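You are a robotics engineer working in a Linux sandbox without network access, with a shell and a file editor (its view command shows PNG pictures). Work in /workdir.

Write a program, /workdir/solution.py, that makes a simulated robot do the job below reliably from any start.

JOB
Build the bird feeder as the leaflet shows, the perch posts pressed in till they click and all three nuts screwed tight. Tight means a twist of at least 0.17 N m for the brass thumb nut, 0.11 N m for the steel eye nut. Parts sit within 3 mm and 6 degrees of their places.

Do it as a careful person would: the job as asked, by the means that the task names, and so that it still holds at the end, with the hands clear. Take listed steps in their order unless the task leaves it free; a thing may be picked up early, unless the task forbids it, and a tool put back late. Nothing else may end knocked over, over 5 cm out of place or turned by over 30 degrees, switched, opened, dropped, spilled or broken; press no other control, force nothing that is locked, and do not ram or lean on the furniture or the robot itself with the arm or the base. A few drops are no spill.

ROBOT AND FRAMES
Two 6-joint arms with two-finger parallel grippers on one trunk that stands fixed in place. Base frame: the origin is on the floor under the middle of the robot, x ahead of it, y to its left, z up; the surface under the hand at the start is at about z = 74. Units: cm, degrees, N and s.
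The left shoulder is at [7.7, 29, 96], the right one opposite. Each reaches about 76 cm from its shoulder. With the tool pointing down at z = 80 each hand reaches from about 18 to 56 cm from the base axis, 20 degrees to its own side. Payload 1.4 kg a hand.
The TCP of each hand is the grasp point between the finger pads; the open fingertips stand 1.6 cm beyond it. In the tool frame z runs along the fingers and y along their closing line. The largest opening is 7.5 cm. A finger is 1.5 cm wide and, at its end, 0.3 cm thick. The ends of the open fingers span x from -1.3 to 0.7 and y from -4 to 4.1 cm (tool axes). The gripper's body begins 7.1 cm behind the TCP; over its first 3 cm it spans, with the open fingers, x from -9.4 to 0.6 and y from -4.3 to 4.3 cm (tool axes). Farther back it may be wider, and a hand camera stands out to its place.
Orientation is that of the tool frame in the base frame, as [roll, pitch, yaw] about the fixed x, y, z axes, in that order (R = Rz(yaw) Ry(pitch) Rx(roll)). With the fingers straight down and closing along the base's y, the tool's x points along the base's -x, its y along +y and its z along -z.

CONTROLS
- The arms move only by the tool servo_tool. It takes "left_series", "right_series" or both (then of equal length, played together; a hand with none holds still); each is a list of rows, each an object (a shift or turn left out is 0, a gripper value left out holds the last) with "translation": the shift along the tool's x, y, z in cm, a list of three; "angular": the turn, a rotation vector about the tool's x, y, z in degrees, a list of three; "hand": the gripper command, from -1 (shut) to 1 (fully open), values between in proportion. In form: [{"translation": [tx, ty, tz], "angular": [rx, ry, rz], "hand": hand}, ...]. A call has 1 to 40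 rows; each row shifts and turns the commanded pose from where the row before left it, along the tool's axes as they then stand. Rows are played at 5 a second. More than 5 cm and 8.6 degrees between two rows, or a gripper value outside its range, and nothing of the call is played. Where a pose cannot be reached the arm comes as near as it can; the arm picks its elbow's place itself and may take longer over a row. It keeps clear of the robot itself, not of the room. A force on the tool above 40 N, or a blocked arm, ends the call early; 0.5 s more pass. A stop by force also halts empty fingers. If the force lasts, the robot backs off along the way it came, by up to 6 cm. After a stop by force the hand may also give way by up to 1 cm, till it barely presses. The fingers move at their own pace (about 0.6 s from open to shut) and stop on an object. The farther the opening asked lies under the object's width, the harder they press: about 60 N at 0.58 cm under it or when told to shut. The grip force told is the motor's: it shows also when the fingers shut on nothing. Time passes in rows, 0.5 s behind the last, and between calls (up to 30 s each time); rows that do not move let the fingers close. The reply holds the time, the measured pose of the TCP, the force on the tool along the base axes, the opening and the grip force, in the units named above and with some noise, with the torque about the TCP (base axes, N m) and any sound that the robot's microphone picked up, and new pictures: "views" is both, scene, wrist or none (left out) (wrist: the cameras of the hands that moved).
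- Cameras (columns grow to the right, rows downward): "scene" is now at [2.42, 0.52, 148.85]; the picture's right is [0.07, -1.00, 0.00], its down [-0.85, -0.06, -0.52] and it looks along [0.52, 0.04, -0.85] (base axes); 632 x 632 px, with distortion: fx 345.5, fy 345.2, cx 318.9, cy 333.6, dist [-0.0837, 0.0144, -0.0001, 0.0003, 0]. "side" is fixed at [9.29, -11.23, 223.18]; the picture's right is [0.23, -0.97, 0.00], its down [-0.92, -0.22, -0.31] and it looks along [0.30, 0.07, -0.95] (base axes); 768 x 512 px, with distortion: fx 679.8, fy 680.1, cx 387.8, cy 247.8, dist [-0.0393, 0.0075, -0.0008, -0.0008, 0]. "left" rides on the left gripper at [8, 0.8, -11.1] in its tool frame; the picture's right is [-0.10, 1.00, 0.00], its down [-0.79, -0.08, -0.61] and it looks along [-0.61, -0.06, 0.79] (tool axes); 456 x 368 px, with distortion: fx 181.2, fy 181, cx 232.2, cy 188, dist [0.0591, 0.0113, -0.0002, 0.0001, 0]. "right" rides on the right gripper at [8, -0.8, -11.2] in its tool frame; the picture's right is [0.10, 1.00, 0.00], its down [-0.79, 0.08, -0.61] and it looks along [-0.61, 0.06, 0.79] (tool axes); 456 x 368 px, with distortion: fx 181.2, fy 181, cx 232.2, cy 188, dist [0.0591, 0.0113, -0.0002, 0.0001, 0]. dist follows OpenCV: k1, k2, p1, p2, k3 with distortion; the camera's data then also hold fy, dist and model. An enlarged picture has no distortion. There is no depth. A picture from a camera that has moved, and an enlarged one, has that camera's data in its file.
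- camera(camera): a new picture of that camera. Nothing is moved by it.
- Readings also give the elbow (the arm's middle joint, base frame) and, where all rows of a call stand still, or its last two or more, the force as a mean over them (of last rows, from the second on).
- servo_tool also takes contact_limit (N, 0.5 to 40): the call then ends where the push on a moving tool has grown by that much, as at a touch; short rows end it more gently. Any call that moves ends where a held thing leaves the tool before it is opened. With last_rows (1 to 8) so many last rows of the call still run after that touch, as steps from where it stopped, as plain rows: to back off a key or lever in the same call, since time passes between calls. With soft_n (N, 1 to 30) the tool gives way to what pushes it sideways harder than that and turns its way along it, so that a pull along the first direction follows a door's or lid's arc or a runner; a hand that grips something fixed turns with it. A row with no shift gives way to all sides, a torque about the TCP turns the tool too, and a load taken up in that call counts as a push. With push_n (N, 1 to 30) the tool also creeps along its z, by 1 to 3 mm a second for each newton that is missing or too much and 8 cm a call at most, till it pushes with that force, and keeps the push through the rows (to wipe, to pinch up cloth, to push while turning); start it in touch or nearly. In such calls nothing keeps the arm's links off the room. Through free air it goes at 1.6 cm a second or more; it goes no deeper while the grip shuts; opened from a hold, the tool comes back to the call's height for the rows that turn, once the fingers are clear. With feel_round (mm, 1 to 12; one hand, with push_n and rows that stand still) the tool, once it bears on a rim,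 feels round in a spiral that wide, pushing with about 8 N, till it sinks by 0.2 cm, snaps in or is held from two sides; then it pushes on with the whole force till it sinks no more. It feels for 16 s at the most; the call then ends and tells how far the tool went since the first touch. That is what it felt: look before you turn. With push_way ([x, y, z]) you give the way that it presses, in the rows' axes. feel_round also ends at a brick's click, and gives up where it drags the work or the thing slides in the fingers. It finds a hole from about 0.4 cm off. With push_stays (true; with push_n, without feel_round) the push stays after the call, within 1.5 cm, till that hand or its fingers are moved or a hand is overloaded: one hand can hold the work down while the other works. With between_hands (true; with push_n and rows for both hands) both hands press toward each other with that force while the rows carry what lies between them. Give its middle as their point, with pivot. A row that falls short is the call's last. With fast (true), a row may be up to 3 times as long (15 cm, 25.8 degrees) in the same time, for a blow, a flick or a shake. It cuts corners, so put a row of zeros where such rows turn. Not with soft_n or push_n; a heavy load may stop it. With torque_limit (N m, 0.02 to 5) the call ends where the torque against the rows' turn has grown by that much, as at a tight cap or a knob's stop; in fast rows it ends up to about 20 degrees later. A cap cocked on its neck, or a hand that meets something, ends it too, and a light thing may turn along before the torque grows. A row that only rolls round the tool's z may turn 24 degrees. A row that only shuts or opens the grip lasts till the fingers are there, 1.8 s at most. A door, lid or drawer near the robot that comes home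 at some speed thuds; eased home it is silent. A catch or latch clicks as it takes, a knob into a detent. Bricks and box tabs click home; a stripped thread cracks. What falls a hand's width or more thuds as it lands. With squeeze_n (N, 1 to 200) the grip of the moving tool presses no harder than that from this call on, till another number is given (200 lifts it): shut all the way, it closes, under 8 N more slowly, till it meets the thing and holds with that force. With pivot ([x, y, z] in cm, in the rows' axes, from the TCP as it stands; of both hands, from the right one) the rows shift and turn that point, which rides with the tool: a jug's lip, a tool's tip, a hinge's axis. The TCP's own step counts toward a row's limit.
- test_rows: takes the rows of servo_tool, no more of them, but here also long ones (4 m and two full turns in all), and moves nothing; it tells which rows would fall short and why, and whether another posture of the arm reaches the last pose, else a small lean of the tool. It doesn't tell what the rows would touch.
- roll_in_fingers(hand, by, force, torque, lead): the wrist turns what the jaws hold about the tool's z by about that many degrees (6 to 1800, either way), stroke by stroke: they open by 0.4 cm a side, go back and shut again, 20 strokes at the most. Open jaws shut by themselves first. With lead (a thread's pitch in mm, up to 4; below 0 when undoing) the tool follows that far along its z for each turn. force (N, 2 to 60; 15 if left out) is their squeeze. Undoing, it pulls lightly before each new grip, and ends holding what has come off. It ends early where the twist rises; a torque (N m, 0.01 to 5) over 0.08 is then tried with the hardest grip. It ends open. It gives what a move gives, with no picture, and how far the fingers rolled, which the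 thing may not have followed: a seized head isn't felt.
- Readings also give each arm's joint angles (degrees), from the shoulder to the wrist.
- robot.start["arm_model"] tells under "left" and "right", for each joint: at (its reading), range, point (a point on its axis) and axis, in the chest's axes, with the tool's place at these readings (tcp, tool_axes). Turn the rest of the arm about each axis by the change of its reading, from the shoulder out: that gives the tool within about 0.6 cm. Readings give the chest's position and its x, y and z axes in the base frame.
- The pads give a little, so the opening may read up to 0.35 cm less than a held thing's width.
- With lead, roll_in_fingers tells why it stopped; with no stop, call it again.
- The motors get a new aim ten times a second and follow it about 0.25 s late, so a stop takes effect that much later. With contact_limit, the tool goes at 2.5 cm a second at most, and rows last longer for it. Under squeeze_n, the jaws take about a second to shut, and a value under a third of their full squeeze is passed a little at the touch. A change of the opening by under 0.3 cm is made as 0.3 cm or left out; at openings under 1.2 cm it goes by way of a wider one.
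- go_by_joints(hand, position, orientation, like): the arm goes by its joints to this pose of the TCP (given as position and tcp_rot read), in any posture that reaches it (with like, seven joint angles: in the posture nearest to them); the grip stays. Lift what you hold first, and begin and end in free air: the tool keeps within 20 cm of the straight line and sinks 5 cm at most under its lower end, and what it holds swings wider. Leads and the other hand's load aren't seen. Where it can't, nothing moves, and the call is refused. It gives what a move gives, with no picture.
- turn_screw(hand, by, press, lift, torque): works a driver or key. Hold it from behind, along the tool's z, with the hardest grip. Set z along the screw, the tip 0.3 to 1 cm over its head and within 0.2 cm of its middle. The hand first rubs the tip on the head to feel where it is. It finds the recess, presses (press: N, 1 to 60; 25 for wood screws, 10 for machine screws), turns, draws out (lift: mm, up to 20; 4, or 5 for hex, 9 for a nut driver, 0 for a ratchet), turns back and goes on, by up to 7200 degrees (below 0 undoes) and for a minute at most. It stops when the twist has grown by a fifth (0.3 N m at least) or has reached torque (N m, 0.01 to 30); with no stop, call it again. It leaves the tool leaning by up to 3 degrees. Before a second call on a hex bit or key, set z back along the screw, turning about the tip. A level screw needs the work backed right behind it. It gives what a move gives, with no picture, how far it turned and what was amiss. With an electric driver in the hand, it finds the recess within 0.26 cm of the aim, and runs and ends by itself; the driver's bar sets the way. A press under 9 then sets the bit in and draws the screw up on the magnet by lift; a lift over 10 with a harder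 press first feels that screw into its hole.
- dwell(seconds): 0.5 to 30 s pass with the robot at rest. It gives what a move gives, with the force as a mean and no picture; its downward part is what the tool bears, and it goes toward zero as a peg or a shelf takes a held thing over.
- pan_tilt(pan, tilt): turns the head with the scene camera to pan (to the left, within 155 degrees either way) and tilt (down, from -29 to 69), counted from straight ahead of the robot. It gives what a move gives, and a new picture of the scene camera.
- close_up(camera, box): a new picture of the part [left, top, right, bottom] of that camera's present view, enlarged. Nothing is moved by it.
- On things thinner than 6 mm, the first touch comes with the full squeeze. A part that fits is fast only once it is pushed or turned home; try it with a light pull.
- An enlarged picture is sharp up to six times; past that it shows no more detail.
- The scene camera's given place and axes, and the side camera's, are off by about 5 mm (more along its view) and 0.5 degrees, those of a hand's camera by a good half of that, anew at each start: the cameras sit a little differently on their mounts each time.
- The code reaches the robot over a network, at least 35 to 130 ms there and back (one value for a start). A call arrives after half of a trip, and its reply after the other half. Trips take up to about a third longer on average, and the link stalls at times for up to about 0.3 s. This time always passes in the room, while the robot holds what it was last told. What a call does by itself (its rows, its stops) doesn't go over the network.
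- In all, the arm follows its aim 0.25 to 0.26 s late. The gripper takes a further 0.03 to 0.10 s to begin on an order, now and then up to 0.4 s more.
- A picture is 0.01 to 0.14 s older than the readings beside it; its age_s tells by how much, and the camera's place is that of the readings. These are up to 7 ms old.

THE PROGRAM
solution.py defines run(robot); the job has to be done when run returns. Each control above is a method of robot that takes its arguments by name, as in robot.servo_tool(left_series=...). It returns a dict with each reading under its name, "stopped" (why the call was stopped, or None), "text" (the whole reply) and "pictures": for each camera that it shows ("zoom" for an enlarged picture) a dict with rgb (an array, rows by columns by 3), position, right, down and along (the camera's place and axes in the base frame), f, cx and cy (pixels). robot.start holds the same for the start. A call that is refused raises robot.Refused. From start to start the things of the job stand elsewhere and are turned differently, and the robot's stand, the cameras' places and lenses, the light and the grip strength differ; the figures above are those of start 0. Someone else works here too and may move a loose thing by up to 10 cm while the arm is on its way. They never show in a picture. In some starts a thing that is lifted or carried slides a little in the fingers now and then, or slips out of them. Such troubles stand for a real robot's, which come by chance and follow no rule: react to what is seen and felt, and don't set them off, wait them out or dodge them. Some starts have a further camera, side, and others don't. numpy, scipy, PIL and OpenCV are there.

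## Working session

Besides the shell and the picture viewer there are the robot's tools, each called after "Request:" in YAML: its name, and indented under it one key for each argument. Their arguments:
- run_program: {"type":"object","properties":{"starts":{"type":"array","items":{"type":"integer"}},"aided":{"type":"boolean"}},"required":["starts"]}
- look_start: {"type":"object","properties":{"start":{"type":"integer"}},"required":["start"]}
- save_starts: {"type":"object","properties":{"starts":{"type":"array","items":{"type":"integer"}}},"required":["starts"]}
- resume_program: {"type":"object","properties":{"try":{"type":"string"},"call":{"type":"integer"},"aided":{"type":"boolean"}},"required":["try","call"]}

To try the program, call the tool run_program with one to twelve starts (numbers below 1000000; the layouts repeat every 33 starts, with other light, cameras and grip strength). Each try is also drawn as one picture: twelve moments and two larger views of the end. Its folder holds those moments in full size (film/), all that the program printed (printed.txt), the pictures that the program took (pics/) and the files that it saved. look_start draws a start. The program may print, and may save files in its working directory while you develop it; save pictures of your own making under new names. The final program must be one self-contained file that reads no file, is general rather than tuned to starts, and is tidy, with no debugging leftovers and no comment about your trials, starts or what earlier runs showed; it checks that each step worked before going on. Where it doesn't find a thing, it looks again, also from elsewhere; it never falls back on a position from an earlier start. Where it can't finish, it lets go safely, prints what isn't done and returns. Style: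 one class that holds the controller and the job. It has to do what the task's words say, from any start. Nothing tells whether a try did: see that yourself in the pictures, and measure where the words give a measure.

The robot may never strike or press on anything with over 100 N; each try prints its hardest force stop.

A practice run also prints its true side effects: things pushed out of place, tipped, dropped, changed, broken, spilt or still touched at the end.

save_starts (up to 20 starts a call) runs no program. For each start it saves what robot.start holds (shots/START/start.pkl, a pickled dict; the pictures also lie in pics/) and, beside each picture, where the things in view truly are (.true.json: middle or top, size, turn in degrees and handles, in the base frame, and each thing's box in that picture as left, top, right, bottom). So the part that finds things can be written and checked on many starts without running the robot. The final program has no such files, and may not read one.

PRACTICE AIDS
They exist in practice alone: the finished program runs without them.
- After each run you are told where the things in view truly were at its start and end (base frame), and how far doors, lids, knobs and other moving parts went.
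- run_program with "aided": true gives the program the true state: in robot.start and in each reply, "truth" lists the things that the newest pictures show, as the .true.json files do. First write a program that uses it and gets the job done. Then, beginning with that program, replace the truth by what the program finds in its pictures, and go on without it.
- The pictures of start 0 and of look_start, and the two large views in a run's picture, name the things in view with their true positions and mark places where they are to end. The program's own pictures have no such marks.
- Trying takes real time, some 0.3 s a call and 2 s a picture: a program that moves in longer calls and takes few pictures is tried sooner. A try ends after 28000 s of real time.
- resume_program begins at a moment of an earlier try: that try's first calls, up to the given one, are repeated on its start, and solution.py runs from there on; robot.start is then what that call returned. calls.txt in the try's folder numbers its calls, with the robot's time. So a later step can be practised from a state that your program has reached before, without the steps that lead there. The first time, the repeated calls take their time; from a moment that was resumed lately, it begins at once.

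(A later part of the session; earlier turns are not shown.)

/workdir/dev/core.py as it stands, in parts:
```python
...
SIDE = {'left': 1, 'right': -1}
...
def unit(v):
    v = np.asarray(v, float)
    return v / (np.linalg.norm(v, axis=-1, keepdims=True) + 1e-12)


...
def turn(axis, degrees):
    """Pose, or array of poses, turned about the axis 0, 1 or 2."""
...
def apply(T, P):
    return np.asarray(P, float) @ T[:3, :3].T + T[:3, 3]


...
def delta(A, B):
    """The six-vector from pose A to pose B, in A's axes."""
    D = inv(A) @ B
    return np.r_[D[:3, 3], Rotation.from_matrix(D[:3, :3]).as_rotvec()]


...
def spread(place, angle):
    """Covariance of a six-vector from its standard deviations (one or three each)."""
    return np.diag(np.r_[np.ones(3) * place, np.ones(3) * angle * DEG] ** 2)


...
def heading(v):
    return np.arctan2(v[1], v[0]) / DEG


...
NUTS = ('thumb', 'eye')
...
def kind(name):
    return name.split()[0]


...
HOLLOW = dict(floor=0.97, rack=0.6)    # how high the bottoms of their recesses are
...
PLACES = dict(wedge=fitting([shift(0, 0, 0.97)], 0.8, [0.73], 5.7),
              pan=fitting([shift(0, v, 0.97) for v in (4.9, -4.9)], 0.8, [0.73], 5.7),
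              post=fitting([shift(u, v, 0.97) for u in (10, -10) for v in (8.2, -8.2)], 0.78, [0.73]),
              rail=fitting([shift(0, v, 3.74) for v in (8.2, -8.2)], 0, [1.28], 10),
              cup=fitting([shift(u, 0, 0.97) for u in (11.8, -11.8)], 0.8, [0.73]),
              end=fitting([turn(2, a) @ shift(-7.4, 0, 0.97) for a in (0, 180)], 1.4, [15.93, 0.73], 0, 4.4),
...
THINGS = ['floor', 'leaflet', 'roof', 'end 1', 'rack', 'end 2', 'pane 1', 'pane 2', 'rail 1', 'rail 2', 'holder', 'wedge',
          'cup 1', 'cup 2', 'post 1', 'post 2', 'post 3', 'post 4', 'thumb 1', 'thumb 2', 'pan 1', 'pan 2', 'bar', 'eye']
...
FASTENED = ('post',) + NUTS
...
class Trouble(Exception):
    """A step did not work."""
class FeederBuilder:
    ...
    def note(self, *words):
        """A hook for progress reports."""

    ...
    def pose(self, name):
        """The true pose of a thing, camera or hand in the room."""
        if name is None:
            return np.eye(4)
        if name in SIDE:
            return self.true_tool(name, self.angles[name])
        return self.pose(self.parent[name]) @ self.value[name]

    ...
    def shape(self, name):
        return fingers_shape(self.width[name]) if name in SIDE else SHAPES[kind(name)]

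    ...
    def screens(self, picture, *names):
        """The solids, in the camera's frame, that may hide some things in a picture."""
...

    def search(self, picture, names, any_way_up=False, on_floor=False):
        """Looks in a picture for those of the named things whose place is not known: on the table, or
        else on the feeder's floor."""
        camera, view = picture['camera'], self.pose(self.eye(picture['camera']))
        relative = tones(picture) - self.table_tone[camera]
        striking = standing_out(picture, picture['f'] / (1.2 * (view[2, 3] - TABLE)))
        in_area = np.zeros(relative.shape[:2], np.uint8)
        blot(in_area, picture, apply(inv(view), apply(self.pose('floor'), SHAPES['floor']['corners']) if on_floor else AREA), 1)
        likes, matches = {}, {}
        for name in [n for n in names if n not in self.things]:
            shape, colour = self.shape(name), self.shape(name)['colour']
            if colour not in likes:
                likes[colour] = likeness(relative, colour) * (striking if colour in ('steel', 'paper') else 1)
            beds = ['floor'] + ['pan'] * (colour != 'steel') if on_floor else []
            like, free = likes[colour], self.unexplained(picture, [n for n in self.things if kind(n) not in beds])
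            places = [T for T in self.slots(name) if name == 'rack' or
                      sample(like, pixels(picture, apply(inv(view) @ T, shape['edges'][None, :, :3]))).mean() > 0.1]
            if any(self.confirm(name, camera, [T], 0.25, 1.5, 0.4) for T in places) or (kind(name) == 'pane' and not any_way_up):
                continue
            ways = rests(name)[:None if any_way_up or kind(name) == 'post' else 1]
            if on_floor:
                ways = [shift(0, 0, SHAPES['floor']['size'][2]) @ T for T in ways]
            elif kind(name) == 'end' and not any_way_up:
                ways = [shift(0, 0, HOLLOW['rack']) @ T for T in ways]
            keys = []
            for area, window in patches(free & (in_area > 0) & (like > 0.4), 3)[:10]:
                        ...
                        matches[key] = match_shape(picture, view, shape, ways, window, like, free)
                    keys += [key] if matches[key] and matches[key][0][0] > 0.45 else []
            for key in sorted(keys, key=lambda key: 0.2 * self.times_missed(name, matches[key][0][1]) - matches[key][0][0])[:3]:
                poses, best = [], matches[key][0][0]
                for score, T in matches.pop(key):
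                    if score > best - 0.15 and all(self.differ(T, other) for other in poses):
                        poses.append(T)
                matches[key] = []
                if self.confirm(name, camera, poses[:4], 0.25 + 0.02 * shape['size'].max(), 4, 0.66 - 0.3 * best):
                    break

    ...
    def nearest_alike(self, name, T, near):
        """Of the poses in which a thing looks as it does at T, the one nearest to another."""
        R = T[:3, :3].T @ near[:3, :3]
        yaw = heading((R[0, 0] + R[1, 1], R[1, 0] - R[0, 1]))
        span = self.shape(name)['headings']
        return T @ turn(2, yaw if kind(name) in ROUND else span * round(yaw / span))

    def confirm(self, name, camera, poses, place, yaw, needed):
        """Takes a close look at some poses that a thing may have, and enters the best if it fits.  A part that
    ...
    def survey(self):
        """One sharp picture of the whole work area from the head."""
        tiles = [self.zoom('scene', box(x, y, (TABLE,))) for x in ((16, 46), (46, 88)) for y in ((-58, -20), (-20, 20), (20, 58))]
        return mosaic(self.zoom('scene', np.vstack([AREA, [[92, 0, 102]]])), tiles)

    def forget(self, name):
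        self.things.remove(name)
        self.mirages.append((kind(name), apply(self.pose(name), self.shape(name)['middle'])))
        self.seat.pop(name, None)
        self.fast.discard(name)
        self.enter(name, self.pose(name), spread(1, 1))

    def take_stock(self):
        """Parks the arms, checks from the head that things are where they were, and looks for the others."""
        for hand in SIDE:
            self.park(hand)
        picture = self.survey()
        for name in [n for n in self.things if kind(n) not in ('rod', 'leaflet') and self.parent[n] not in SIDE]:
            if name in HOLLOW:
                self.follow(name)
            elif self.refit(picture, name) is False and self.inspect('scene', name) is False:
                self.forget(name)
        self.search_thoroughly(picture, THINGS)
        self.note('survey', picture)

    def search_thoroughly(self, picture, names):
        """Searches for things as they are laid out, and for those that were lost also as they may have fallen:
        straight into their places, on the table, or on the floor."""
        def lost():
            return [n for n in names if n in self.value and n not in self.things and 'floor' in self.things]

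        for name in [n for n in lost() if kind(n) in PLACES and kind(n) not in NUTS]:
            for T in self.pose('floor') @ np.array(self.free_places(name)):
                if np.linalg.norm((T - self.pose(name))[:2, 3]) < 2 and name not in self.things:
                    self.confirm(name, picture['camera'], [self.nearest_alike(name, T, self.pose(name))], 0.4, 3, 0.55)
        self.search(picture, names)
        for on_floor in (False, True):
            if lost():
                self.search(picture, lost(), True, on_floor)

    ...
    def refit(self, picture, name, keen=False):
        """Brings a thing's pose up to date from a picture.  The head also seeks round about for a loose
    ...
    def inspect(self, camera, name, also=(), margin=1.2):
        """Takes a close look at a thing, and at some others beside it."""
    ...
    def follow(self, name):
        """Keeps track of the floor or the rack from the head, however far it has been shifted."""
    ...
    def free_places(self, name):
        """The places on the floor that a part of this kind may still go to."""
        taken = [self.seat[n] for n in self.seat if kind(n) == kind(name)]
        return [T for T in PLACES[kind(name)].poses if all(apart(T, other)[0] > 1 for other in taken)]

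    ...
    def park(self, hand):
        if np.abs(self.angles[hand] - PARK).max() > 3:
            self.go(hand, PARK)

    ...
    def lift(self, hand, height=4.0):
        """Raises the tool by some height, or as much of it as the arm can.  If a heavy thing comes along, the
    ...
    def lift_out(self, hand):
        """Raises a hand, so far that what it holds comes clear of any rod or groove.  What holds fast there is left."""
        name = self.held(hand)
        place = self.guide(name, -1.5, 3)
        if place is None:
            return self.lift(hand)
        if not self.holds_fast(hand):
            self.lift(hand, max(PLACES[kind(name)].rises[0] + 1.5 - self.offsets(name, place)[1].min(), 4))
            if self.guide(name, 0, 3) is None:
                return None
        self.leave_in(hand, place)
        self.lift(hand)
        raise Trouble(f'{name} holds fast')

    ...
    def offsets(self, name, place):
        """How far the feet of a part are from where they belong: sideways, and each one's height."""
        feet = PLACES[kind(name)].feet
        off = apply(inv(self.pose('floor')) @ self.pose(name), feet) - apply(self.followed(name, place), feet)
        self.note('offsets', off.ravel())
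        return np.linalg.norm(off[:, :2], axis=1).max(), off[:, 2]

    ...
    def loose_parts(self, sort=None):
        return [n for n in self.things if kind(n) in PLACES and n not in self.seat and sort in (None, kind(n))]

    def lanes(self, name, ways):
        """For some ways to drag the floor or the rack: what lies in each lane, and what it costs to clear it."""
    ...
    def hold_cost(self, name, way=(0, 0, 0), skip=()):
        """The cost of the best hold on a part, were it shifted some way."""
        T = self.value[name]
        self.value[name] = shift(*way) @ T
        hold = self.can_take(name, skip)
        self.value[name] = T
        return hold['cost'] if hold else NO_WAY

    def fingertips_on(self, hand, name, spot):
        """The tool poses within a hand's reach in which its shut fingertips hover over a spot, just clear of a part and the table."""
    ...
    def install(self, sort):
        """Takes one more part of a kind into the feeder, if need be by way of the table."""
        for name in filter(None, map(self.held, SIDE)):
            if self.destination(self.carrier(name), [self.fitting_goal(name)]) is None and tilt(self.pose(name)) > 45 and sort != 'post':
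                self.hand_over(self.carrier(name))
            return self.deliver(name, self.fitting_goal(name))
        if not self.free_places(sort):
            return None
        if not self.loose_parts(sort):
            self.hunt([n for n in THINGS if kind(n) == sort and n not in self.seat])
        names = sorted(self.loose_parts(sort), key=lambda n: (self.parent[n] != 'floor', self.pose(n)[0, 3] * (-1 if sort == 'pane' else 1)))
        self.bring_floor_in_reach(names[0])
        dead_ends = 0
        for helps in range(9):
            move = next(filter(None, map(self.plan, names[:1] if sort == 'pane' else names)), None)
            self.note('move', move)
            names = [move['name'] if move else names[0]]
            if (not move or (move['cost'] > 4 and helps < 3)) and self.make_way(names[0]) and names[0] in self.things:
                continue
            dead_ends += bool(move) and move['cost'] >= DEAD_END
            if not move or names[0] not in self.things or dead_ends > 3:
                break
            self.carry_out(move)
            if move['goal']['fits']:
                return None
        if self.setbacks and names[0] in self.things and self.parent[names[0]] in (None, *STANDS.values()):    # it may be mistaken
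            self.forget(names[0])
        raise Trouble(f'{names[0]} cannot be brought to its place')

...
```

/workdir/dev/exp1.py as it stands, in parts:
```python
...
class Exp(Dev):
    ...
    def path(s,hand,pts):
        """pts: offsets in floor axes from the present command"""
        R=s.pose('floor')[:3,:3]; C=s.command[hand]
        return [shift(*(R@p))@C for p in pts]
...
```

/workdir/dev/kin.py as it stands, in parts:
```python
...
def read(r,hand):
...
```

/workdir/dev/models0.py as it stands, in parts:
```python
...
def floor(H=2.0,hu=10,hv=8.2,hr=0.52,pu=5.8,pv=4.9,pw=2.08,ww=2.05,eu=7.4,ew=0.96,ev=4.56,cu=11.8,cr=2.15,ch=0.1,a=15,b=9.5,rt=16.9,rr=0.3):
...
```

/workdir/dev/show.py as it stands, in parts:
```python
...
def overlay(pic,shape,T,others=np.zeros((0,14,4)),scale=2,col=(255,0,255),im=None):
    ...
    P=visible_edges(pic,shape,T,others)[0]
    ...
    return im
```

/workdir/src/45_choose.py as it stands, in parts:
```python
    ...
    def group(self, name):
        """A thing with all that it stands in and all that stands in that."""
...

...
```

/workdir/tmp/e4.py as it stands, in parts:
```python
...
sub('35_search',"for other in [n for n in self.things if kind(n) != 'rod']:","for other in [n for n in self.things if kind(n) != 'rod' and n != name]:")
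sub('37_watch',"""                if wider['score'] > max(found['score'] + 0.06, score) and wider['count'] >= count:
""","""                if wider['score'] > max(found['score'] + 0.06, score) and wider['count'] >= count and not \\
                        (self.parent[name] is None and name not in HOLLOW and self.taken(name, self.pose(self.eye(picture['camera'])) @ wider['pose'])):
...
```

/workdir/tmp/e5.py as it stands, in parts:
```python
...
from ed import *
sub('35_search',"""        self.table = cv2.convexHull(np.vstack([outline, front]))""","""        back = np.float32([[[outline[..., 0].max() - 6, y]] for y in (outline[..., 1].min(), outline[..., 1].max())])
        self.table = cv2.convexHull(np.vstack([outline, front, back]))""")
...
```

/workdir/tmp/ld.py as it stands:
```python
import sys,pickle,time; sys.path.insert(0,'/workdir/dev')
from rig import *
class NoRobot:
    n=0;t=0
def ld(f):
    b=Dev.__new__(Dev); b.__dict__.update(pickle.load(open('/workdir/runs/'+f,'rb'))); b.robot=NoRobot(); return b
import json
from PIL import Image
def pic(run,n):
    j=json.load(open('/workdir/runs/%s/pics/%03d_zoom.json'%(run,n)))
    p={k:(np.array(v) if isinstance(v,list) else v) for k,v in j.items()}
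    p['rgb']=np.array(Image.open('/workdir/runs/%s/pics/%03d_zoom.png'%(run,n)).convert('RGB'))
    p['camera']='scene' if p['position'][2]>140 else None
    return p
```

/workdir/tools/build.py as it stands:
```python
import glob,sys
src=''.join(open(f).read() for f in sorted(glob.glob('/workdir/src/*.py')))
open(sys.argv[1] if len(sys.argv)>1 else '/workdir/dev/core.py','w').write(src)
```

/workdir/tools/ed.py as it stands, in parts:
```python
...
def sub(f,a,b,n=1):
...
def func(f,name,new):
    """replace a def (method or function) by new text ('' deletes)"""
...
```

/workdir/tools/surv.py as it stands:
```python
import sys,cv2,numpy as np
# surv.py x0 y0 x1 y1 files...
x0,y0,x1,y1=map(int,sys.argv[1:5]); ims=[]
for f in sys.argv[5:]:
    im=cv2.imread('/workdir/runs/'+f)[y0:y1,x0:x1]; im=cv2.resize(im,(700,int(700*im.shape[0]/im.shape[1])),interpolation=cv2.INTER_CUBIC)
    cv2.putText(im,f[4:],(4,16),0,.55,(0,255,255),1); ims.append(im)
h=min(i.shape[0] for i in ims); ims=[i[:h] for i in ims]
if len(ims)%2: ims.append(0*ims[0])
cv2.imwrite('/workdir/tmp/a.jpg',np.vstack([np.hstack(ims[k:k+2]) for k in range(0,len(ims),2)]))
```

```bash
cd /workdir && cat > tmp/t1.py <<'E'
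exec(open('tmp/ld.py').read())
import os,glob
run='047_start120'
b=ld(run+'/snap0766.pkl')
for k in (726,903):
  p=pic(run,k)
  for h in SIDE: b.angles[h]=PARK.copy()
  b.keep=False
  b.refit(p,'floor')
  im=p['rgb'].copy()
  for n in [n for n in b.seat if kind(n)!='rod' and not (kind(n)=='end' and k==726)]:
    out=[]
    for ex in (0,spread(0.15,1.5),12*spread(0.15,1.5),spread((1,1,0.4),4)):
        f=b.fit(p,n,extra=ex); out.append('%.2f/%d/%.2f'%(f['score'],f['count'],f['moved']))
    print(k,n,out,np.round(delta(b.pose(n),b.pose('scene')@f['pose'])*[1,1,1,57,57,57],1))
    overlay(p,b.shape(n),f['pose'],b.screens(p,n),1,im=im)
  cv2.imwrite('tmp/b%d.jpg'%k,im[...,::-1])
cv2.imwrite('tmp/a.jpg',np.hstack([cv2.imread('tmp/b%d.jpg'%k) for k in (726,903)]))
E
python3 tmp/t1.py
```

```text
   [531] scene floor s0.78 n289 part0.47 moved0.01 odd0
726 wedge ['0.80/156/0.03', '0.80/156/0.11', '0.80/156/0.22', '0.80/156/0.22'] [-0.   0.1 -0.2  0.7  0.4  0.3]
726 pan 1 ['0.76/78/0.02', '0.76/78/0.08', '0.77/79/0.17', '0.77/78/0.12'] [-0.  -0.1  0.1 -4.   0.4  0.2]
726 pan 2 ['0.28/138/0.21', '0.58/138/0.38', '0.72/136/1.67', '0.72/134/1.67'] [-1.6  0.5  0.2 -4.8  1.7 -0.6]
726 post 1 ['0.64/52/0.02', '0.64/50/0.11', '0.64/60/1.12', '0.65/56/0.77'] [ 0.1  0.3  0.7 -1.7  0.8  0.1]
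726 post 3 ['0.66/54/0.01', '0.76/52/0.05', '0.75/58/0.57', '0.73/56/0.39'] [-0.   0.1  0.3 -0.8  1.1 -0. ]
726 post 2 ['0.72/23/0.03', '0.82/25/0.03', '0.81/23/0.15', '0.81/24/0.04'] [ 0.  -0.1  0.  -2.4 -1.2 -0. ]
726 post 4 ['0.67/59/0.05', '0.75/59/0.04', '0.72/61/0.30', '0.74/59/0.18'] [ 0.   0.   0.1 -1.8 -2.1  0. ]
726 rail 1 ['0.83/241/0.02', '0.83/241/0.02', '0.83/241/0.02', '0.83/241/0.02'] [ 0.  -0.  -0.   0.5 -0.   0. ]
726 rail 2 ['0.73/200/0.02', '0.73/200/0.05', '0.73/198/0.20', '0.73/198/0.18'] [ 0.  -0.1 -0.1 -1.  -0.6  0.5]
726 cup 1 ['0.86/81/0.03', '0.86/81/0.10', '0.87/81/0.55', '0.87/81/0.49'] [-0.3  0.1 -0.4  0.5  0.3 -2. ]
726 cup 2 ['0.17/102/0.56', '0.21/102/0.70', '0.55/19/0.99', '0.33/98/1.70'] [-1.9  0.7 -0.3  2.8 12.7  0.2]
   [532] scene floor s0.79 n285 part0.46 moved0.01 odd0
903 wedge ['0.81/156/0.03', '0.81/156/0.11', '0.81/156/0.22', '0.81/156/0.21'] [-0.   0.1 -0.2  0.6  0.4  0.2]
903 pan 1 ['0.76/78/0.02', '0.77/78/0.06', '0.78/79/0.18', '0.77/78/0.04'] [-0.  -0.1  0.  -2.8 -0.5 -0.3]
903 pan 2 ['0.27/138/0.20', '0.57/138/0.38', '0.72/135/1.63', '0.72/133/1.87'] [-1.6  0.8  0.6 -4.   0.5  0.3]
903 post 1 ['0.62/52/0.02', '0.62/50/0.11', '0.65/59/1.01', '0.66/56/0.68'] [ 0.1  0.2  0.6 -1.5  0.8  0.1]
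903 post 3 ['0.67/54/0.02', '0.71/53/0.08', '0.66/58/0.85', '0.68/56/0.56'] [ 0.   0.2  0.5 -1.6  1.5 -0.1]
903 post 2 ['0.77/22/0.05', '0.80/23/0.05', '0.82/26/0.08', '0.81/24/0.06'] [ 0.  -0.1  0.  -2.2 -1.3 -0. ]
903 post 4 ['0.68/59/0.04', '0.71/59/0.05', '0.73/61/0.28', '0.72/59/0.20'] [ 0.   0.   0.2 -1.9 -2.3  0. ]
903 rail 1 ['0.85/241/0.01', '0.85/241/0.02', '0.85/241/0.02', '0.85/241/0.02'] [ 0.  -0.   0.   0.4  0.1  0.1]
903 rail 2 ['0.71/200/0.02', '0.71/200/0.05', '0.71/198/0.17', '0.71/198/0.15'] [ 0.  -0.1 -0.1 -1.  -0.5  0.3]
903 cup 1 ['0.87/81/0.03', '0.88/81/0.13', '0.89/81/0.71', '0.89/81/0.66'] [-0.4  0.1 -0.5  1.   0.2 -2.1]
903 cup 2 ['0.89/102/0.09', '0.89/102/0.10', '0.89/102/0.21', '0.89/102/0.20'] [ 0.  -0.1 -0.2  0.2 -0.1  1.1]
903 end 2 ['0.71/261/0.02', '0.71/261/0.02', '0.71/264/0.02', '0.71/263/0.02'] [ 0.   0.  -0.   0.1  0.1 -0.2]
```

View /workdir/tmp/a.jpg

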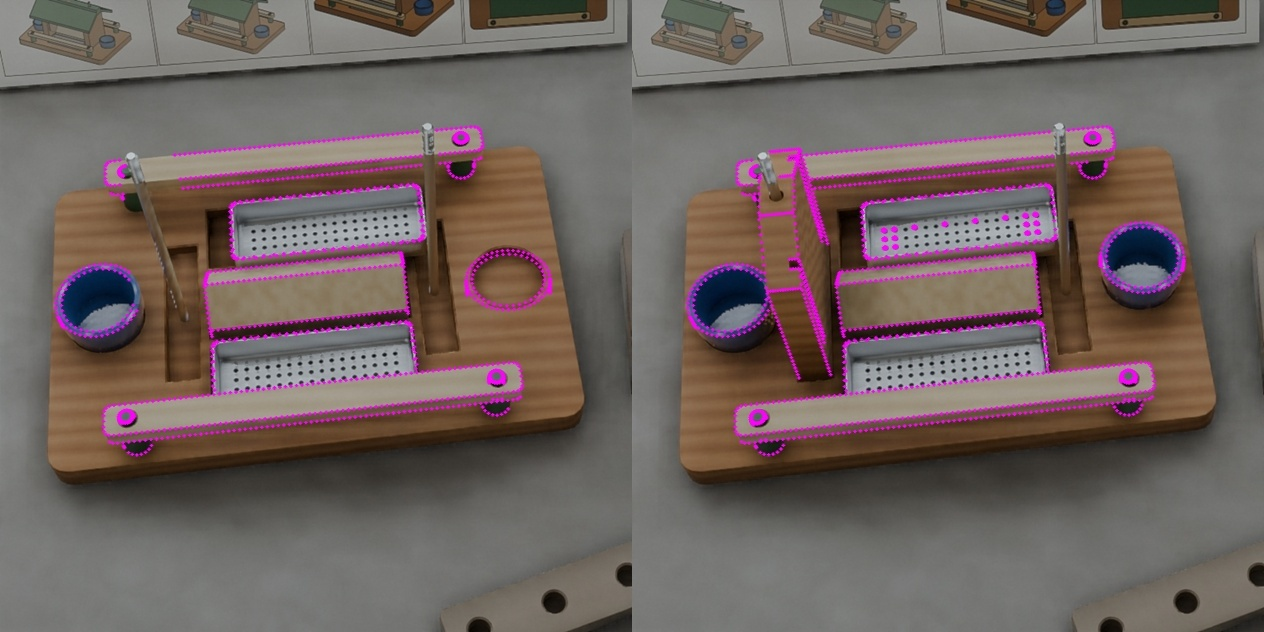

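```bash
cd /workdir && grep -n "SETBACK\|missing\|confirm\|MOVE\|rake\|way " runs/047_start80/out.txt | sed -n '28,75p' | cut -c1-190; cat src/25_find.py; ls runs/047_start80/snap*
```

```text
103:#101 127s MOVE pan 1 right table cost 4.1 w4.0 tilt 0 slant 0 to [32.  0. 74.] grasp at [-0.1   0.    1.95]
119:#121 151s MOVE pan 1 left fit cost 3.7 w4.0 tilt 25 slant 0 to [53.87  2.18 74.99] grasp at [ 2.3  -0.    2.69]
131:#137 180s SETBACK a part slipped out of the fingers [('install', 3072), ('carry_out', 2429), ('deliver', 2436), ('fit_in', 2584), ('bring_over', 2492), ('hover', 2175), ('travel', 2165),
155:#152 191s confirm pan 1 [0.56 0.65 0.27 0.55 0.51 0.6  0.21 0.5 ] needs 0.43 colour 0.00 part 0.68
156:#153 191s confirm pan 1 [0.13 0.28 0.19 0.1  0.61 0.61 0.37 0.46] needs 0.45 colour 0.96 part 1.00
157:missing []
159:#153 191s way pan 1 20 None
160:#153 191s SETBACK pan 1 cannot be brought to its place [('install', 3077)]
185:#166 204s confirm pan 2 [0.27 0.3 ] needs 0.55 colour 0.66 part 0.44
186:#167 204s confirm pan 1 [0.56 0.65 0.27 0.58 0.51 0.6  0.22 0.54] needs 0.43 colour 0.00 part 0.69
187:#168 204s confirm pan 1 [0.45 0.5  0.3  0.56 0.39 0.32 0.26 0.49] needs 0.47 colour 0.24 part 1.00
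188:#169 204s confirm pan 2 [0.28 0.28 0.23 0.34 0.4  0.46 0.37 0.3 ] needs 0.49 colour 0.87 part 0.79
189:#170 204s confirm pan 2 [0.13 0.31 0.2  0.1  0.61 0.6  0.35 0.46] needs 0.45 colour 0.95 part 1.00
190:missing []
191:#170 204s MOVE pan 1 right RELAY cost 7.1 w0.1 slant 45 grasp [ 0.   -1.    0.    5.63  0.2   1.2 ]
192:#170 204s way pan 1 5.6 (np.float64(7.1), array([3.91, 4.55, 0.  ]))
193:#170 204s rake pan 1 right 7.102111317001315 [3.91 4.55 0.  ] 24.00000000000003
203:#185 233s raked None [-0.9, 0.6, 0.5]
228:#198 238s confirm pan 1 [0.56 0.65 0.28 0.58 0.47 0.6  0.22 0.54] needs 0.43 colour 0.00 part 0.71
229:#199 238s confirm pan 1 [0.46 0.51 0.34 0.56 0.4  0.31 0.29 0.48] needs 0.47 colour 0.24 part 1.00
230:missing []
231:#199 238s MOVE pan 1 right RELAY cost 7.0 w0.1 slant 45 grasp [ 0.   -0.98  0.17  5.63  0.18  1.17]
232:#199 238s way pan 1 5.5 (np.float64(7.0), array([3.92, 4.54, 0.  ]))
233:#199 238s rake pan 1 right 7.03036267734441 [3.92 4.54 0.  ] 32.0
243:#213 265s raked None [-0.9, 0.4, -0.8]
268:#226 273s confirm pan 1 [0.54 0.66 0.27 0.3  0.5  0.6  0.27 0.25] needs 0.43 colour 0.00 part 0.70
269:#227 273s confirm pan 1 [0.45 0.51 0.33 0.39 0.4  0.33 0.29 0.34] needs 0.47 colour 0.03 part 0.96
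270:#228 273s confirm pan 1 [0.29 0.27 0.24 0.36 0.41 0.39 0.3  0.27] needs 0.48 colour 0.41 part 0.83
271:#229 273s confirm pan 1 [0.71 0.37 0.74 0.41] needs 0.37 colour 0.59 part 1.00
272:missing []
273:#229 273s MOVE pan 1 left RELAY cost 4.7 w4.0 slant 0 grasp [ 0.57 -0.    0.82  1.49  0.    0.28]
287:#244 304s SETBACK a part slipped out of the fingers [('install', 3072), ('carry_out', 2428), ('hand_over', 2314), ('travel', 2165), ('go', 2139), ('play', 48), ('play', 1321)]
311:#259 316s confirm pan 1 [0.28 0.22] needs 0.55 colour 0.77 part 0.45
312:#260 316s confirm pan 1 [0.56 0.65 0.27 0.3  0.48 0.6  0.26 0.24] needs 0.43 colour 0.00 part 0.71
313:#261 316s confirm pan 1 [0.45 0.5  0.33 0.56 0.4  0.33 0.29 0.49] needs 0.47 colour 0.24 part 1.00
314:missing []
315:#261 316s MOVE pan 1 right RELAY cost 7.2 w0.1 slant 45 grasp [ 0.   -1.   -0.09  5.63  0.21  1.22]
316:#261 316s way pan 1 5.9 (np.float64(7.0), array([3.91, 4.55, 0.  ]))
317:#261 316s rake pan 1 right 7.044441437121039 [3.91 4.55 0.  ] 24.00000000000003
327:#275 341s raked None [-0.2, -0.7, -1.4]
352:#288 346s confirm pan 1 [0.56 0.65 0.27 0.3  0.47 0.6  0.22 0.25] needs 0.43 colour 0.00 part 0.71
353:#289 346s confirm pan 1 [0.45 0.51 0.34 0.56 0.4  0.46 0.29 0.49] needs 0.47 colour 0.24 part 1.00
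354:missing []
355:#289 346s MOVE pan 1 right RELAY cost 7.3 w0.1 slant 45 grasp [ 0.   -0.97  0.26  5.63  0.17  1.15]
356:#289 346s way pan 1 5.7 (np.float64(6.6), array([3.91, 4.55, 0.  ]))
357:#289 346s rake pan 1 right 6.616515308091636 [3.91 4.55 0.  ] 16.00000000000003
367:#303 370s raked None [1.5, -0.2, -0.2]
392:#316 375s confirm pan 1 [0.56 0.65 0.27 0.3  0.51 0.29 0.26 0.25] needs 0.43 colour 0.00 part 0.71


# ---------------------------------------------------------------- finding shapes in pictures

def endless(picture):
    """A picture's camera without the picture's borders."""
    return dict(f=picture['f'], rgb=np.broadcast_to(0, (40000, 40000, 3)), cx=20000, cy=20000)


def mosaic(whole, tiles):
    """Pastes enlarged pictures over one that was taken from the same place and shows them all."""
    f = min(tile['f'] for tile in tiles)
    k = f / whole['f']
    size = tuple(int(n * k) for n in whole['rgb'].shape[1::-1])
    joined = dict(rgb=np.zeros(size[::-1] + (3,), np.uint8), f=f, cx=k * whole['cx'], cy=k * whole['cy'], camera=whole['camera'])
    for t in [whole] + tiles:
        k = f / t['f']
        M = np.array([[k, 0, joined['cx'] - k * t['cx']], [0, k, joined['cy'] - k * t['cy']]])
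        cv2.warpAffine(t['rgb'], M, size, joined['rgb'], cv2.INTER_LINEAR, cv2.BORDER_REPLICATE if t is whole else cv2.BORDER_TRANSPARENT)
    return joined


def ground(picture, view, uv, z):
    """Where the rays of some pixels meet a level plane; `view` is the camera's pose."""
    uv = np.asarray(uv, float)
    ray = np.concatenate([(uv - [picture['cx'], picture['cy']]) / picture['f'], np.ones(uv.shape[:-1] + (1,))], -1)
    ray = ray @ view[:3, :3].T
    return view[:3, 3] + ray * (z - view[2, 3]) / np.minimum(ray[..., 2:], -1e-3)


def likeness(relative_tones, colour):
    mean, deviation = np.array(COLOURS[colour], np.float32)
    return np.exp(-0.125 * (((relative_tones - mean) / deviation) ** 2).sum(-1) ** 2)


def standing_out(picture, scale):
    """Where a picture (`scale` pixels to the cm) has sharp edges or is brighter than its surroundings."""
    bright = tones(picture)[..., 0]
    coarse = cv2.resize(bright, None, fx=2 / scale, fy=2 / scale, interpolation=cv2.INTER_AREA)
    round_about = cv2.medianBlur(np.uint8(80 * (coarse - 3)), 21) / np.float32(80) + 3
    sharp = np.abs(bright - cv2.GaussianBlur(bright, (0, 0), 0.15 * scale)) > 0.07
    found = cv2.medianBlur(np.uint8(sharp | (bright > cv2.resize(round_about, bright.shape[::-1]) + 0.17)), 3)
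    return cv2.morphologyEx(found, cv2.MORPH_CLOSE, np.ones((int(0.7 * scale) | 1,) * 2, np.uint8))


def blot(mask, picture, P, value=0, grow=0):
    """Paints the outline of some points (camera frame) into a mask."""
    if (P[:, 2] > 1).any():
        outline = cv2.convexHull(np.clip(pixels(picture, P), -9000, 9000).astype(np.int32))
        cv2.fillConvexPoly(mask, outline, value)
        cv2.polylines(mask, [outline], True, value, 1 + 2 * int(grow))


def patches(mask, join):
    """Area and box (left, top, right, bottom) of a mask's patches, the largest first."""
    joined = cv2.dilate(mask.astype(np.uint8), np.ones((2 * join + 1,) * 2, np.uint8))
    count, labels, stats, _ = cv2.connectedComponentsWithStats(joined)
    areas = np.bincount(labels[mask], minlength=count)
    return [(areas[k], np.r_[stats[k, :2], stats[k, :2] + stats[k, 2:4]]) for k in 1 + np.argsort(-areas[1:])]


def match_shape(picture, view, shape, rest_poses, window, like, free):
    """Tries a shape at all headings and places in a window.  Gives (score, pose in the room), the best first."""
    middle = ground(picture, view, (window[:2] + window[2:]) / 2, TABLE + apply(rest_poses[0], shape['middle'])[2])
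    scale = picture['f'] / apply(inv(view), middle)[2]
    radius = scale * np.linalg.norm(shape['size']) / 2
    level = int(np.clip(2 ** np.round(np.log2(radius ** 0.5 / 2.6)), 1, 8))
    pad = int(1.5 * radius / level) + 3
    low, high = (window[:2] // level).astype(int), (window[2:] // level).astype(int) + 1

    def cut(image, outside):
        image = np.pad(image[max(low[1] - pad, 0):high[1] + pad, max(low[0] - pad, 0):high[0] + pad],
                       [(max(pad - low[1], 0), 2 * pad), (max(pad - low[0], 0), 2 * pad)], constant_values=outside)
        return np.lib.stride_tricks.sliding_window_view(image, (high - low)[::-1])

    def small(image):
        return cv2.resize(image.astype(np.float32), None, fx=1 / level, fy=1 / level, interpolation=cv2.INTER_AREA)

    known = small(free)
    edges = [cut(m * known + 0.25 * (1 - known), 0.25) for m in edge_maps(picture, level)]
    colour = cut(small(like) * known + 0.4 * (1 - known), 0.4)
    centre, found = pixels(picture, apply(inv(view), middle)), []
    for rest in rest_poses:
        upright = np.hypot(*rest[2, :2]) < 0.01
        span = shape['headings'] if upright else 360
        for yaw in np.linspace(-span / 2, span / 2, int(np.ceil(span * DEG * radius / (2.0 * level))), endpoint=False):
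            T = shift(middle[0], middle[1], TABLE) @ turn(2, yaw) @ rest
            P, normals, outline, _ = visible_edges(endless(picture), shape, inv(view) @ T, NOTHING)
            if outline.sum() < 12:
                continue
            some = np.unique(np.linspace(0, len(P) - 1, 110).astype(int))
            at = (pixels(picture, apply(inv(view) @ T, P[some])) - centre) / level + pad
            normals, outline = normals[some], outline[some]
            ways = np.round(np.arctan2(normals[:, 1], normals[:, 0]) * 8 / np.pi).astype(int) % 8
            score = sum(edges[w][v, u] for w, (u, v) in zip(ways, np.clip(np.round(at), 0, 2 * pad).astype(int))) / len(some)
            inside = (at - 1.3 * normals - pad) * np.resize([1, 1, 0.5], len(at))[:, None] + pad
            for points, weight in ((inside, 0.4), (at + 2.5 * normals, -0.2)):
                points = np.clip(np.round(points[outline][::2]), 0, 2 * pad).astype(int)
                score += weight * sum(colour[v, u] for u, v in points) / len(points)
            best = np.unravel_index(score.argmax(), score.shape)
            place = ground(picture, view, (low + best[::-1] + 0.5) * level - 0.5, middle[2])
            found.append((score[best], shift(*(place - middle)) @ T))
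    return sorted(found, key=lambda f: -f[0])
runs/047_start80/snap0045.pkl
runs/047_start80/snap0073.pkl
runs/047_start80/snap0101.pkl
runs/047_start80/snap0137.pkl
runs/047_start80/snap0153.pkl
runs/047_start80/snap0244.pkl
runs/047_start80/snap0387.pkl
runs/047_start80/snap0438.pkl
runs/047_start80/snap0467.pkl
runs/047_start80/snap0518.pkl
runs/047_start80/snap0547.pkl
```

```bash
cd /workdir && cat > tmp/e1.py <<'E'
import sys; sys.path.insert(0,'tools')
from ed import *
sub('37_watch',"""                if wider['score'] > max(found['score'] + 0.06, score) and wider['count'] >= count and not \\""",
"""                gain = 0.06 + 0.06 * wider['moved'] * (kind(name) == 'end' and self.parent[name] == picture['camera'])    # seen edge on
                if wider['score'] > max(found['score'] + gain, score) and wider['count'] >= count and not \\""")
func('35_search','take_stock','''    def take_stock(self):
        """Parks the arms, checks from the head that things are where they were, and looks for the others.
        The fitted parts are not judged while a fallen one may cover them."""
        for hand in SIDE:
            self.park(hand)
        picture = self.survey()
        covered = self.lost(THINGS) or any(self.parent[n] == 'floor' for n in self.loose_parts())
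        for name in [n for n in self.things if kind(n) not in ('rod', 'leaflet') and self.parent[n] not in SIDE and not (covered and n in self.seat)]:
            if name in HOLLOW:
                self.follow(name)
            elif self.refit(picture, name) is False and self.inspect('scene', name) is False:
                self.forget(name)
            elif self.unseated(name):
                del self.seat[name]
        self.search_thoroughly(picture, THINGS)
        self.note('survey', picture)

    def unseated(self, name):
        """Whether a fitted part has been seen to leave its place."""
        return name in self.seat and kind(name) not in FASTENED and np.hypot(*(self.value[name] - self.seat[name])[:2, 3]) > 0.9

    def lost(self, names):
        return [n for n in names if n in self.value and n not in self.things and 'floor' in self.things]
''')
func('35_search','search_thoroughly','''    def search_thoroughly(self, picture, names):
        """Searches for things as they are laid out, and for those that were lost also as they may have fallen:
        straight into their places, on the table, or on the floor.  Clear finds go before doubtful ones."""
        for name in [n for n in self.lost(names) if kind(n) in PLACES and kind(n) not in NUTS]:
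            for T in self.pose('floor') @ np.array(self.free_places(name)):
                if np.linalg.norm((T - self.pose(name))[:2, 3]) < 2 and name not in self.things:
                    self.confirm(name, picture['camera'], [self.nearest_alike(name, T, self.pose(name))], 0.4, 3, 0.55)
        for least in (0.68, 0):
            self.search(picture, self.lost(names) if least else names, least)
            for on_floor in (False, True):
                self.search(picture, self.lost(names), least, True, on_floor)
''')
sub('35_search','''    def search(self, picture, names, any_way_up=False, on_floor=False):
        """Looks in a picture for those of the named things whose place is not known: on the table, or
        else on the feeder's floor."""
''','''    def search(self, picture, names, least=0.0, any_way_up=False, on_floor=False):
        """Looks in a picture for those of the named things whose place is not known: on the table, or
        else on the feeder's floor.  A find has to fit at `least` so well."""
        if not names:
            return
''')
sub('35_search',"[T], 0.25, 1.5, 0.4) for T in places)","[T], 0.25, 1.5, max(least, 0.4)) for T in places)")
sub('35_search',"4, 0.66 - 0.3 * best):","4, max(least, 0.66 - 0.3 * best)):")
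sub('60_room',"""        self.lift(hand)
        self.follow(name)

    def set_aside""","""        self.lift(hand)
        self.follow(name)
        if move['name'] in self.seat and (self.inspect('scene', move['name']) is False or self.unseated(move['name'])):
            raise Trouble(f"{move['name']} has come out of its place")

    def set_aside""")
sub('70_job',"""        if not self.free_places(sort):
            return None
""","""        sort = next(s for s in PLACES if s == sort or self.loose_parts(s))    # one that has come out goes in first
        if not self.free_places(sort):
            return None
""")
sub('50_move',"""            self.lift(hand, max(PLACES[kind(name)].rises[0] + 1.5 - self.offsets(name, place)[1].min(), 4))
""","""            self.lift(hand, max(PLACES[kind(name)].rises[0] + 1.5 - self.offsets(name, place)[1].min(), 4))
            self.inspect('scene', name)
            self.lift(hand, 3)
""")
E
python3 tmp/e1.py && python3 tools/build.py && grep -n "self.search(" src/*.py; cat tools/ed.py | head -30; grep -n "SETBACK\|missing\|confirm post\|MOVE\|rake\|way \|drag " runs/047_start144/out.txt | cut -c1-150 | sed -n '12,70p'; ls runs/047_start144/snap*
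```

```text
src/35_search.py:214:            self.search(picture, self.lost(names) if least else names, least)
src/35_search.py:216:                self.search(picture, self.lost(names), least, True, on_floor)
src/70_job.py:12:            self.search(picture, THINGS)
import re
def sub(f,a,b,n=1):
    p='/workdir/src/'+f+'.py'; s=open(p).read(); assert s.count(a)>=1,(f,a[:60]); assert n!=1 or s.count(a)==1,('many',f,a[:60]); open(p,'w').write(s.replace(a,b))
def func(f,name,new):
    """replace a def (method or function) by new text ('' deletes)"""
    p='/workdir/src/'+f+'.py'; s=open(p).read(); m=re.search(r'^( *)def %s\('%name,s,re.M); assert m,(f,name)
    e=re.compile(r'\n+(?= {0,%d}[^ \n])|\n*\Z'%len(m.group(1))).search(s,m.end())
    open(p,'w').write(s[:m.start()]+new.strip('\n')+s[e.start():] if new else s[:m.start()]+s[e.end():])
107:missing ['post 4', 'thumb 2']
122:#119 126s SETBACK a part slipped out of the fingers [('install', 3061), ('bring_floor_in_reach', 2884), ('ease', 2867), ('drag', 2809), ('clear_la
146:missing ['post 4', 'thumb 2']
167:#164 179s SETBACK pan 1 is not where it was [('install', 3061), ('bring_floor_in_reach', 2884), ('ease', 2867), ('drag', 2809), ('clear_lane', 280
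191:missing ['post 4', 'thumb 2']
222:#221 251s drag floor [-13.   0.   0.] ('floor', 'left', np.float64(6.1132286434481))
239:#242 274s MOVE wedge right table cost 4.5 w3.9 tilt 15 slant 0 to [39. 12. 74.] grasp at [-0.3  0.   2.1]
255:#263 307s MOVE wedge left fit cost 3.7 w3.9 tilt 5 slant 0 to [53.46 10.37 75.21] grasp at [ 3.6 -0.   2.6]
288:#295 362s MOVE pan 2 right table cost 2.3 w4.0 tilt 0 slant 0 to [ 41. -12.  74.] grasp at [-0.1   0.    1.95]
304:#316 398s MOVE pan 2 left fit cost 1.9 w4.0 tilt 15 slant 0 to [48.56 10.21 75.07] grasp at [ 2.42 -0.    2.63]
379:#399 503s SETBACK pan 2 does not go in [('install', 3072), ('carry_out', 2429), ('deliver', 2436), ('fit_in', 2586), ('lead_in', 2549)]
409:missing ['post 4']
477:#487 609s SETBACK pan 2 does not go in [('install', 3055), ('deliver', 2436), ('fit_in', 2586), ('lead_in', 2549)]
505:missing ['post 4']
511:#512 646s MOVE pan 2 right table cost 2.7 w4.0 tilt 5 slant 0 to [ 41. -12.  74.] grasp at [ 0.06 -0.    1.96]
527:#533 678s MOVE pan 2 left fit cost 2.2 w4.0 tilt 10 slant 0 to [48.58 10.18 75.08] grasp at [ 3.82 -0.    2.66]
561:#564 724s MOVE pan 1 left table cost 5.2 w4.0 tilt 25 slant 0 to [39. 22. 74.] grasp at [-3.8   0.    1.86]
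577:#587 753s MOVE pan 1 left fit cost 4.2 w4.0 tilt 35 slant 0 to [58.35 10.43 75.06] grasp at [5.05 0.   2.73]
656:#679 870s drag floor [-10.  -7.   0.] ('pan 2', 'left', np.float64(2.995018313658145))
674:#703 903s MOVE post 3 left fit cost 0.4 w1.6 tilt 0 slant 0 to [34.73 13.1  75.05] grasp at [0.  0.1 2.6]
717:#747 947s MOVE post 1 right fit cost 0.4 w1.6 tilt 0 slant 0 to [35.56 -6.89 75.13] grasp at [ 0.05 -0.09  2.6 ]
761:#795 1022s MOVE post 2 right table cost 5.7 w1.6 tilt 40 slant 0 to [ 48.99 -17.35  74.8 ] grasp at [0.   1.12 2.71]
776:#816 1060s MOVE post 2 left fit cost 2.2 w1.6 tilt 40 slant 0 to [51.12 13.79 75.04] grasp at [0.   0.83 2.78]
845:missing ['post 4']
848:hunted; missing ['post 4']
849:hunted; missing ['post 4']
852:hunted; missing ['post 4']
853:hunted; missing ['post 4']
855:hunted; missing ['post 4']
856:hunted; missing ['post 4']
858:hunted; missing ['post 4']
859:hunted; missing ['post 4']
861:#901 1185s confirm post 4 [0.73 0.38] needs 0.38 colour 0.72 part 1.00
862:hunted; missing []
863:hunted; missing []
866:#903 1185s way post 4 20 None
868:#904 1185s SETBACK post 4 cannot be brought to its place [('install', 3077)]
893:missing []
896:#918 1226s way post 4 20 None
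898:#919 1226s SETBACK post 4 cannot be brought to its place [('install', 3077)]
922:missing ['post 4']
945:missing ['post 4']
948:hunted; missing ['post 4']
949:hunted; missing ['post 4']
952:hunted; missing ['post 4']
953:hunted; missing ['post 4']
955:hunted; missing ['post 4']
956:hunted; missing ['post 4']
958:hunted; missing ['post 4']
959:hunted; missing ['post 4']
961:#967 1325s confirm post 4 [0.74 0.38 0.7  0.39] needs 0.38 colour 0.72 part 1.00
962:hunted; missing []
963:hunted; missing []
966:#969 1325s way post 4 20 None
968:#970 1325s SETBACK post 4 cannot be brought to its place [('install', 3077)]
992:missing ['post 4']
1015:missing ['post 4']
1018:hunted; missing ['post 4']
1019:hunted; missing ['post 4']
runs/047_start144/snap0049.pkl
runs/047_start144/snap0068.pkl
runs/047_start144/snap0087.pkl
runs/047_start144/snap0119.pkl
runs/047_start144/snap0164.pkl
runs/047_start144/snap0295.pkl
runs/047_start144/snap0399.pkl
runs/047_start144/snap0487.pkl
runs/047_start144/snap0564.pkl
runs/047_start144/snap0633.pkl
runs/047_start144/snap0703.pkl
runs/047_start144/snap0731.pkl
runs/047_start144/snap0747.pkl
runs/047_start144/snap0776.pkl
runs/047_start144/snap0795.pkl
runs/047_start144/snap0847.pkl
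runs/047_start144/snap0863.pkl
runs/047_start144/snap0904.pkl
runs/047_start144/snap0919.pkl
runs/047_start144/snap0970.pkl
runs/047_start144/snap1023.pkl
runs/047_start144/snap1076.pkl
runs/047_start144/snap1129.pkl
runs/047_start144/snap1182.pkl
runs/047_start144/snap1235.pkl
```

```bash
cd /workdir && cat > tmp/t2.py <<'E'
exec(open('tmp/ld.py').read())
b=ld('047_start144/snap0904.pkl')
for n in b.things:
    if b.parent[n] is None: print(n,np.round(apply(b.pose(n),b.shape(n)['middle']),1),round(heading(b.pose(n)[:2,0])), np.round(b.pose(n)[:3,2],2))
name='post 4'
T=b.pose(name); shape=b.shape(name); middle=apply(T,shape['middle']); print(shape['size'],np.hypot(middle[0]-6,middle[1]+30))
headings, lengths = heading(T[:2, 2]) + np.arange(0, 360, 90), (6, 3, 10)
ways = np.vstack([length * turn(2, headings)[:, :3, 0] for length in lengths])
blockers,costs=b.lanes(name,ways)
for k in range(len(ways)):
    w=ways[k]
    ts=[len(b.fingertips_on('right',name,middle-bh*shape['size'].min()*unit(w))) for bh in (1.5, 0.9, 0.6, 0.3, 0.1, -0.1, -0.3)]
    print(np.round(w,1),blockers[k],costs[k],b.hold_cost(name,w,blockers[k]),b.hold_cost(name,w,b.group('rack')),ts)
print(b.table.reshape(-1,2))
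E
time python3 tmp/t2.py; python3 tools/surv.py 2>&1 | tail -1; ls runs/047_start144/survey*; sed -n 1,60p src/45_choose.py
```

```text
floor [43.4  3.4 75. ] 92 [0. 0. 1.]
roof [64.1 47.1 76.7] 89 [0.   0.01 1.  ]
rack [ 68.9 -21.8  74.9] -89 [0. 0. 1.]
rail 1 [48.9 38.2 74.5] 83 [-0.    0.01  1.  ]
rail 2 [53.5 39.4 74.5] 90 [-0.    0.01  1.  ]
holder [ 57.  -19.6  74.7] -90 [-0.  0.  1.]
cup 1 [ 55.5 -36.6  75.4] 0 [0.   0.01 1.  ]
cup 2 [ 41.  -28.3  75.4] 0 [-0.  0.  1.]
thumb 1 [ 51.5 -29.8  74.7] -1 [-0.01  0.01  1.  ]
bar [42.  40.  74.8] 79 [-0.01  0.01  1.  ]
eye [ 51.7 -45.5  74.8] -52 [-0.77 -0.6  -0.19]
leaflet [88.8 14.8 87. ] 7 [-0.02 -0.    1.  ]
thumb 2 [ 39.9 -18.2  74.7] 0 [-0.  0.  1.]
post 4 [ 79.2 -38.6  74.8] -108 [-0.95  0.31  0.  ]
[1.59 1.59 4.05] 73.696949069159
[-5.7  1.9  0. ] [] 0.0 8.633567395752866 2.477853909393149 [3, 43, 79, 116, 136, 172, 197]
[-1.9 -5.7  0. ] [] inf 20 20 [114, 127, 134, 142, 148, 157, 166]
[ 5.7 -1.9  0. ] [] inf 20 20 [412, 318, 257, 197, 172, 136, 116]
[1.9 5.7 0. ] [] inf 20 20 [194, 183, 175, 166, 157, 148, 142]
[-2.9  0.9  0. ] [] inf 20 9.207486683975583 [3, 43, 79, 116, 136, 172, 197]
[-0.9 -2.9  0. ] [] inf 20 20 [114, 127, 134, 142, 148, 157, 166]
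[ 2.9 -0.9  0. ] [] inf 20 20 [412, 318, 257, 197, 172, 136, 116]
[0.9 2.9 0. ] [] inf 20 20 [194, 183, 175, 166, 157, 148, 142]
[-9.5  3.1  0. ] ['rack'] inf 20 2.2765232271697444 [3, 43, 79, 116, 136, 172, 197]
[-3.1 -9.5  0. ] [] inf 20 20 [114, 127, 134, 142, 148, 157, 166]
[ 9.5 -3.1  0. ] [] inf 20 20 [412, 318, 257, 197, 172, 136, 116]
[3.1 9.5 0. ] [] inf 20 20 [194, 183, 175, 166, 157, 148, 142]
[[ 76.34  -2.93]
 [ 75.23  24.64]
 [ 71.13  57.69]
 [ 70.34  57.92]
 [ 56.74  57.92]
 [ 42.55  49.22]
 [ 42.38  49.1 ]
 [ 42.29  48.92]
 [ 36.4   36.  ]
 [ 36.4  -36.  ]
 [ 49.83 -46.72]
 [ 50.67 -47.22]
 [ 50.87 -47.31]
 [ 70.34 -47.31]
 [ 74.28 -33.71]
 [ 74.35 -33.42]]
ValueError: not enough values to unpack (expected 4, got 0)
runs/047_start144/survey1036.jpg
runs/047_start144/survey1045.jpg
runs/047_start144/survey1089.jpg
runs/047_start144/survey1098.jpg
runs/047_start144/survey1142.jpg
runs/047_start144/survey1151.jpg
runs/047_start144/survey1195.jpg
runs/047_start144/survey1204.jpg
runs/047_start144/survey135.jpg
runs/047_start144/survey179.jpg
runs/047_start144/survey37.jpg
runs/047_start144/survey417.jpg
runs/047_start144/survey502.jpg
runs/047_start144/survey87.jpg
runs/047_start144/survey873.jpg
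runs/047_start144/survey917.jpg
runs/047_start144/survey930.jpg
runs/047_start144/survey939.jpg
runs/047_start144/survey983.jpg
runs/047_start144/survey99.jpg
runs/047_start144/survey992.jpg

    # ------------------------------------------------------------ choosing hand, grip and place

    def reach_cost(self, hand, T, lifts, least):
        """How awkward many tool poses are, with the same ones raised; infinite if the joints have less room than `least`."""
        room = np.min([joint_room(self.angles_for(hand, raised(T, z))) for z in lifts], 0)
        return np.where(room > least, np.maximum(14 - room, 0) ** 2 / 60 + 1.6 * (1 + T[..., 2, 2]), np.inf)

    def crowding_cost(self, hand, T, widths, obstacles, lifts):
        """How tight it is at many tool poses and above them; infinite where the arm has no room."""
        cost = np.zeros(len(T))
        for z in lifts:
            i = np.flatnonzero(cost < np.inf)
            if len(i):
                fingers, body = self.clearances(hand, raised(T[i], z), widths[i], obstacles)
                tight = np.maximum(1.6 - body, 0) ** 2 + 4 * np.maximum(0.13 - fingers, 0)
                cost[i] = np.where((fingers > 0.04) & (body > 0.35), np.maximum(cost[i], tight), np.inf)
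        return cost

    def stances(self, hand, T, widths, obstacles, lifts, extra=0.0, room=3):
        """Tool poses to choose from, a row for each grasp.  Their crowding is worked out only when needed."""
        return dict(hand=hand, poses=T, widths=np.broadcast_to(widths, T.shape[:2]), obstacles=obstacles, lifts=lifts,
                    cost=self.reach_cost(hand, T, (0, lifts[-1]), room) + extra, checked=np.zeros(T.shape[:2], bool))

    def cheapest(self, costs, stages, limit=np.inf):
        """The least cost, under a limit, of a grasp with one of its stances at each stage; gives it with
        the grasp's row and the stances' columns, or None."""
        while len(costs):
            total = costs + sum(stage['cost'].min(1) for stage in stages)
            best = np.argsort(total)[:min(60, np.count_nonzero(total < limit))]
            if not len(best):
                break
            columns = [stage['cost'][best].argmin(1) for stage in stages]
            for stage, column in zip(stages, columns):
                fresh = ~stage['checked'][best, column]
                if fresh[0]:
                    i = best[fresh], column[fresh]
                    stage['cost'][i] += self.crowding_cost(stage['hand'], stage['poses'][i], stage['widths'][i],
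                                                           stage['obstacles'], stage['lifts'])
                    stage['checked'][i] = True
                    break
            else:
                return total[best[0]], best[0], [column[0] for column in columns]
        return None

    def free_places(self, name):
        """The places on the floor that a part of this kind may still go to."""
        taken = [self.seat[n] for n in self.seat if kind(n) == kind(name)]
        return [T for T in PLACES[kind(name)].poses if all(apart(T, other)[0] > 1 for other in taken)]

    def fitting_goal(self, name):
        """The poses in which a part may be put into the feeder."""
        _, keep_above, rises, _ = PLACES[kind(name)]
        tips = [shift(0, 0, 0.17) @ turn(0, a) for a in (5, -5)] if name == 'wedge' else [np.eye(4)]
        turns = alike('thumb' if kind(name) in NUTS else name)
        poses = np.concatenate([self.pose('floor') @ T @ tip @ turns for T in self.free_places(name) for tip in tips])
        return dict(fits=True, poses=poses, plane=(UP, keep_above), extra=0.0,
                    lifts=(0, 1.5, max(4, rises[0] / 2), max(4, rises[0] + 1.5)))

    def leaving(self, name, hand, G, widths, goal, lenient=False):
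real	0m6.634s
user	0m6.510s
sys	0m0.294s
```

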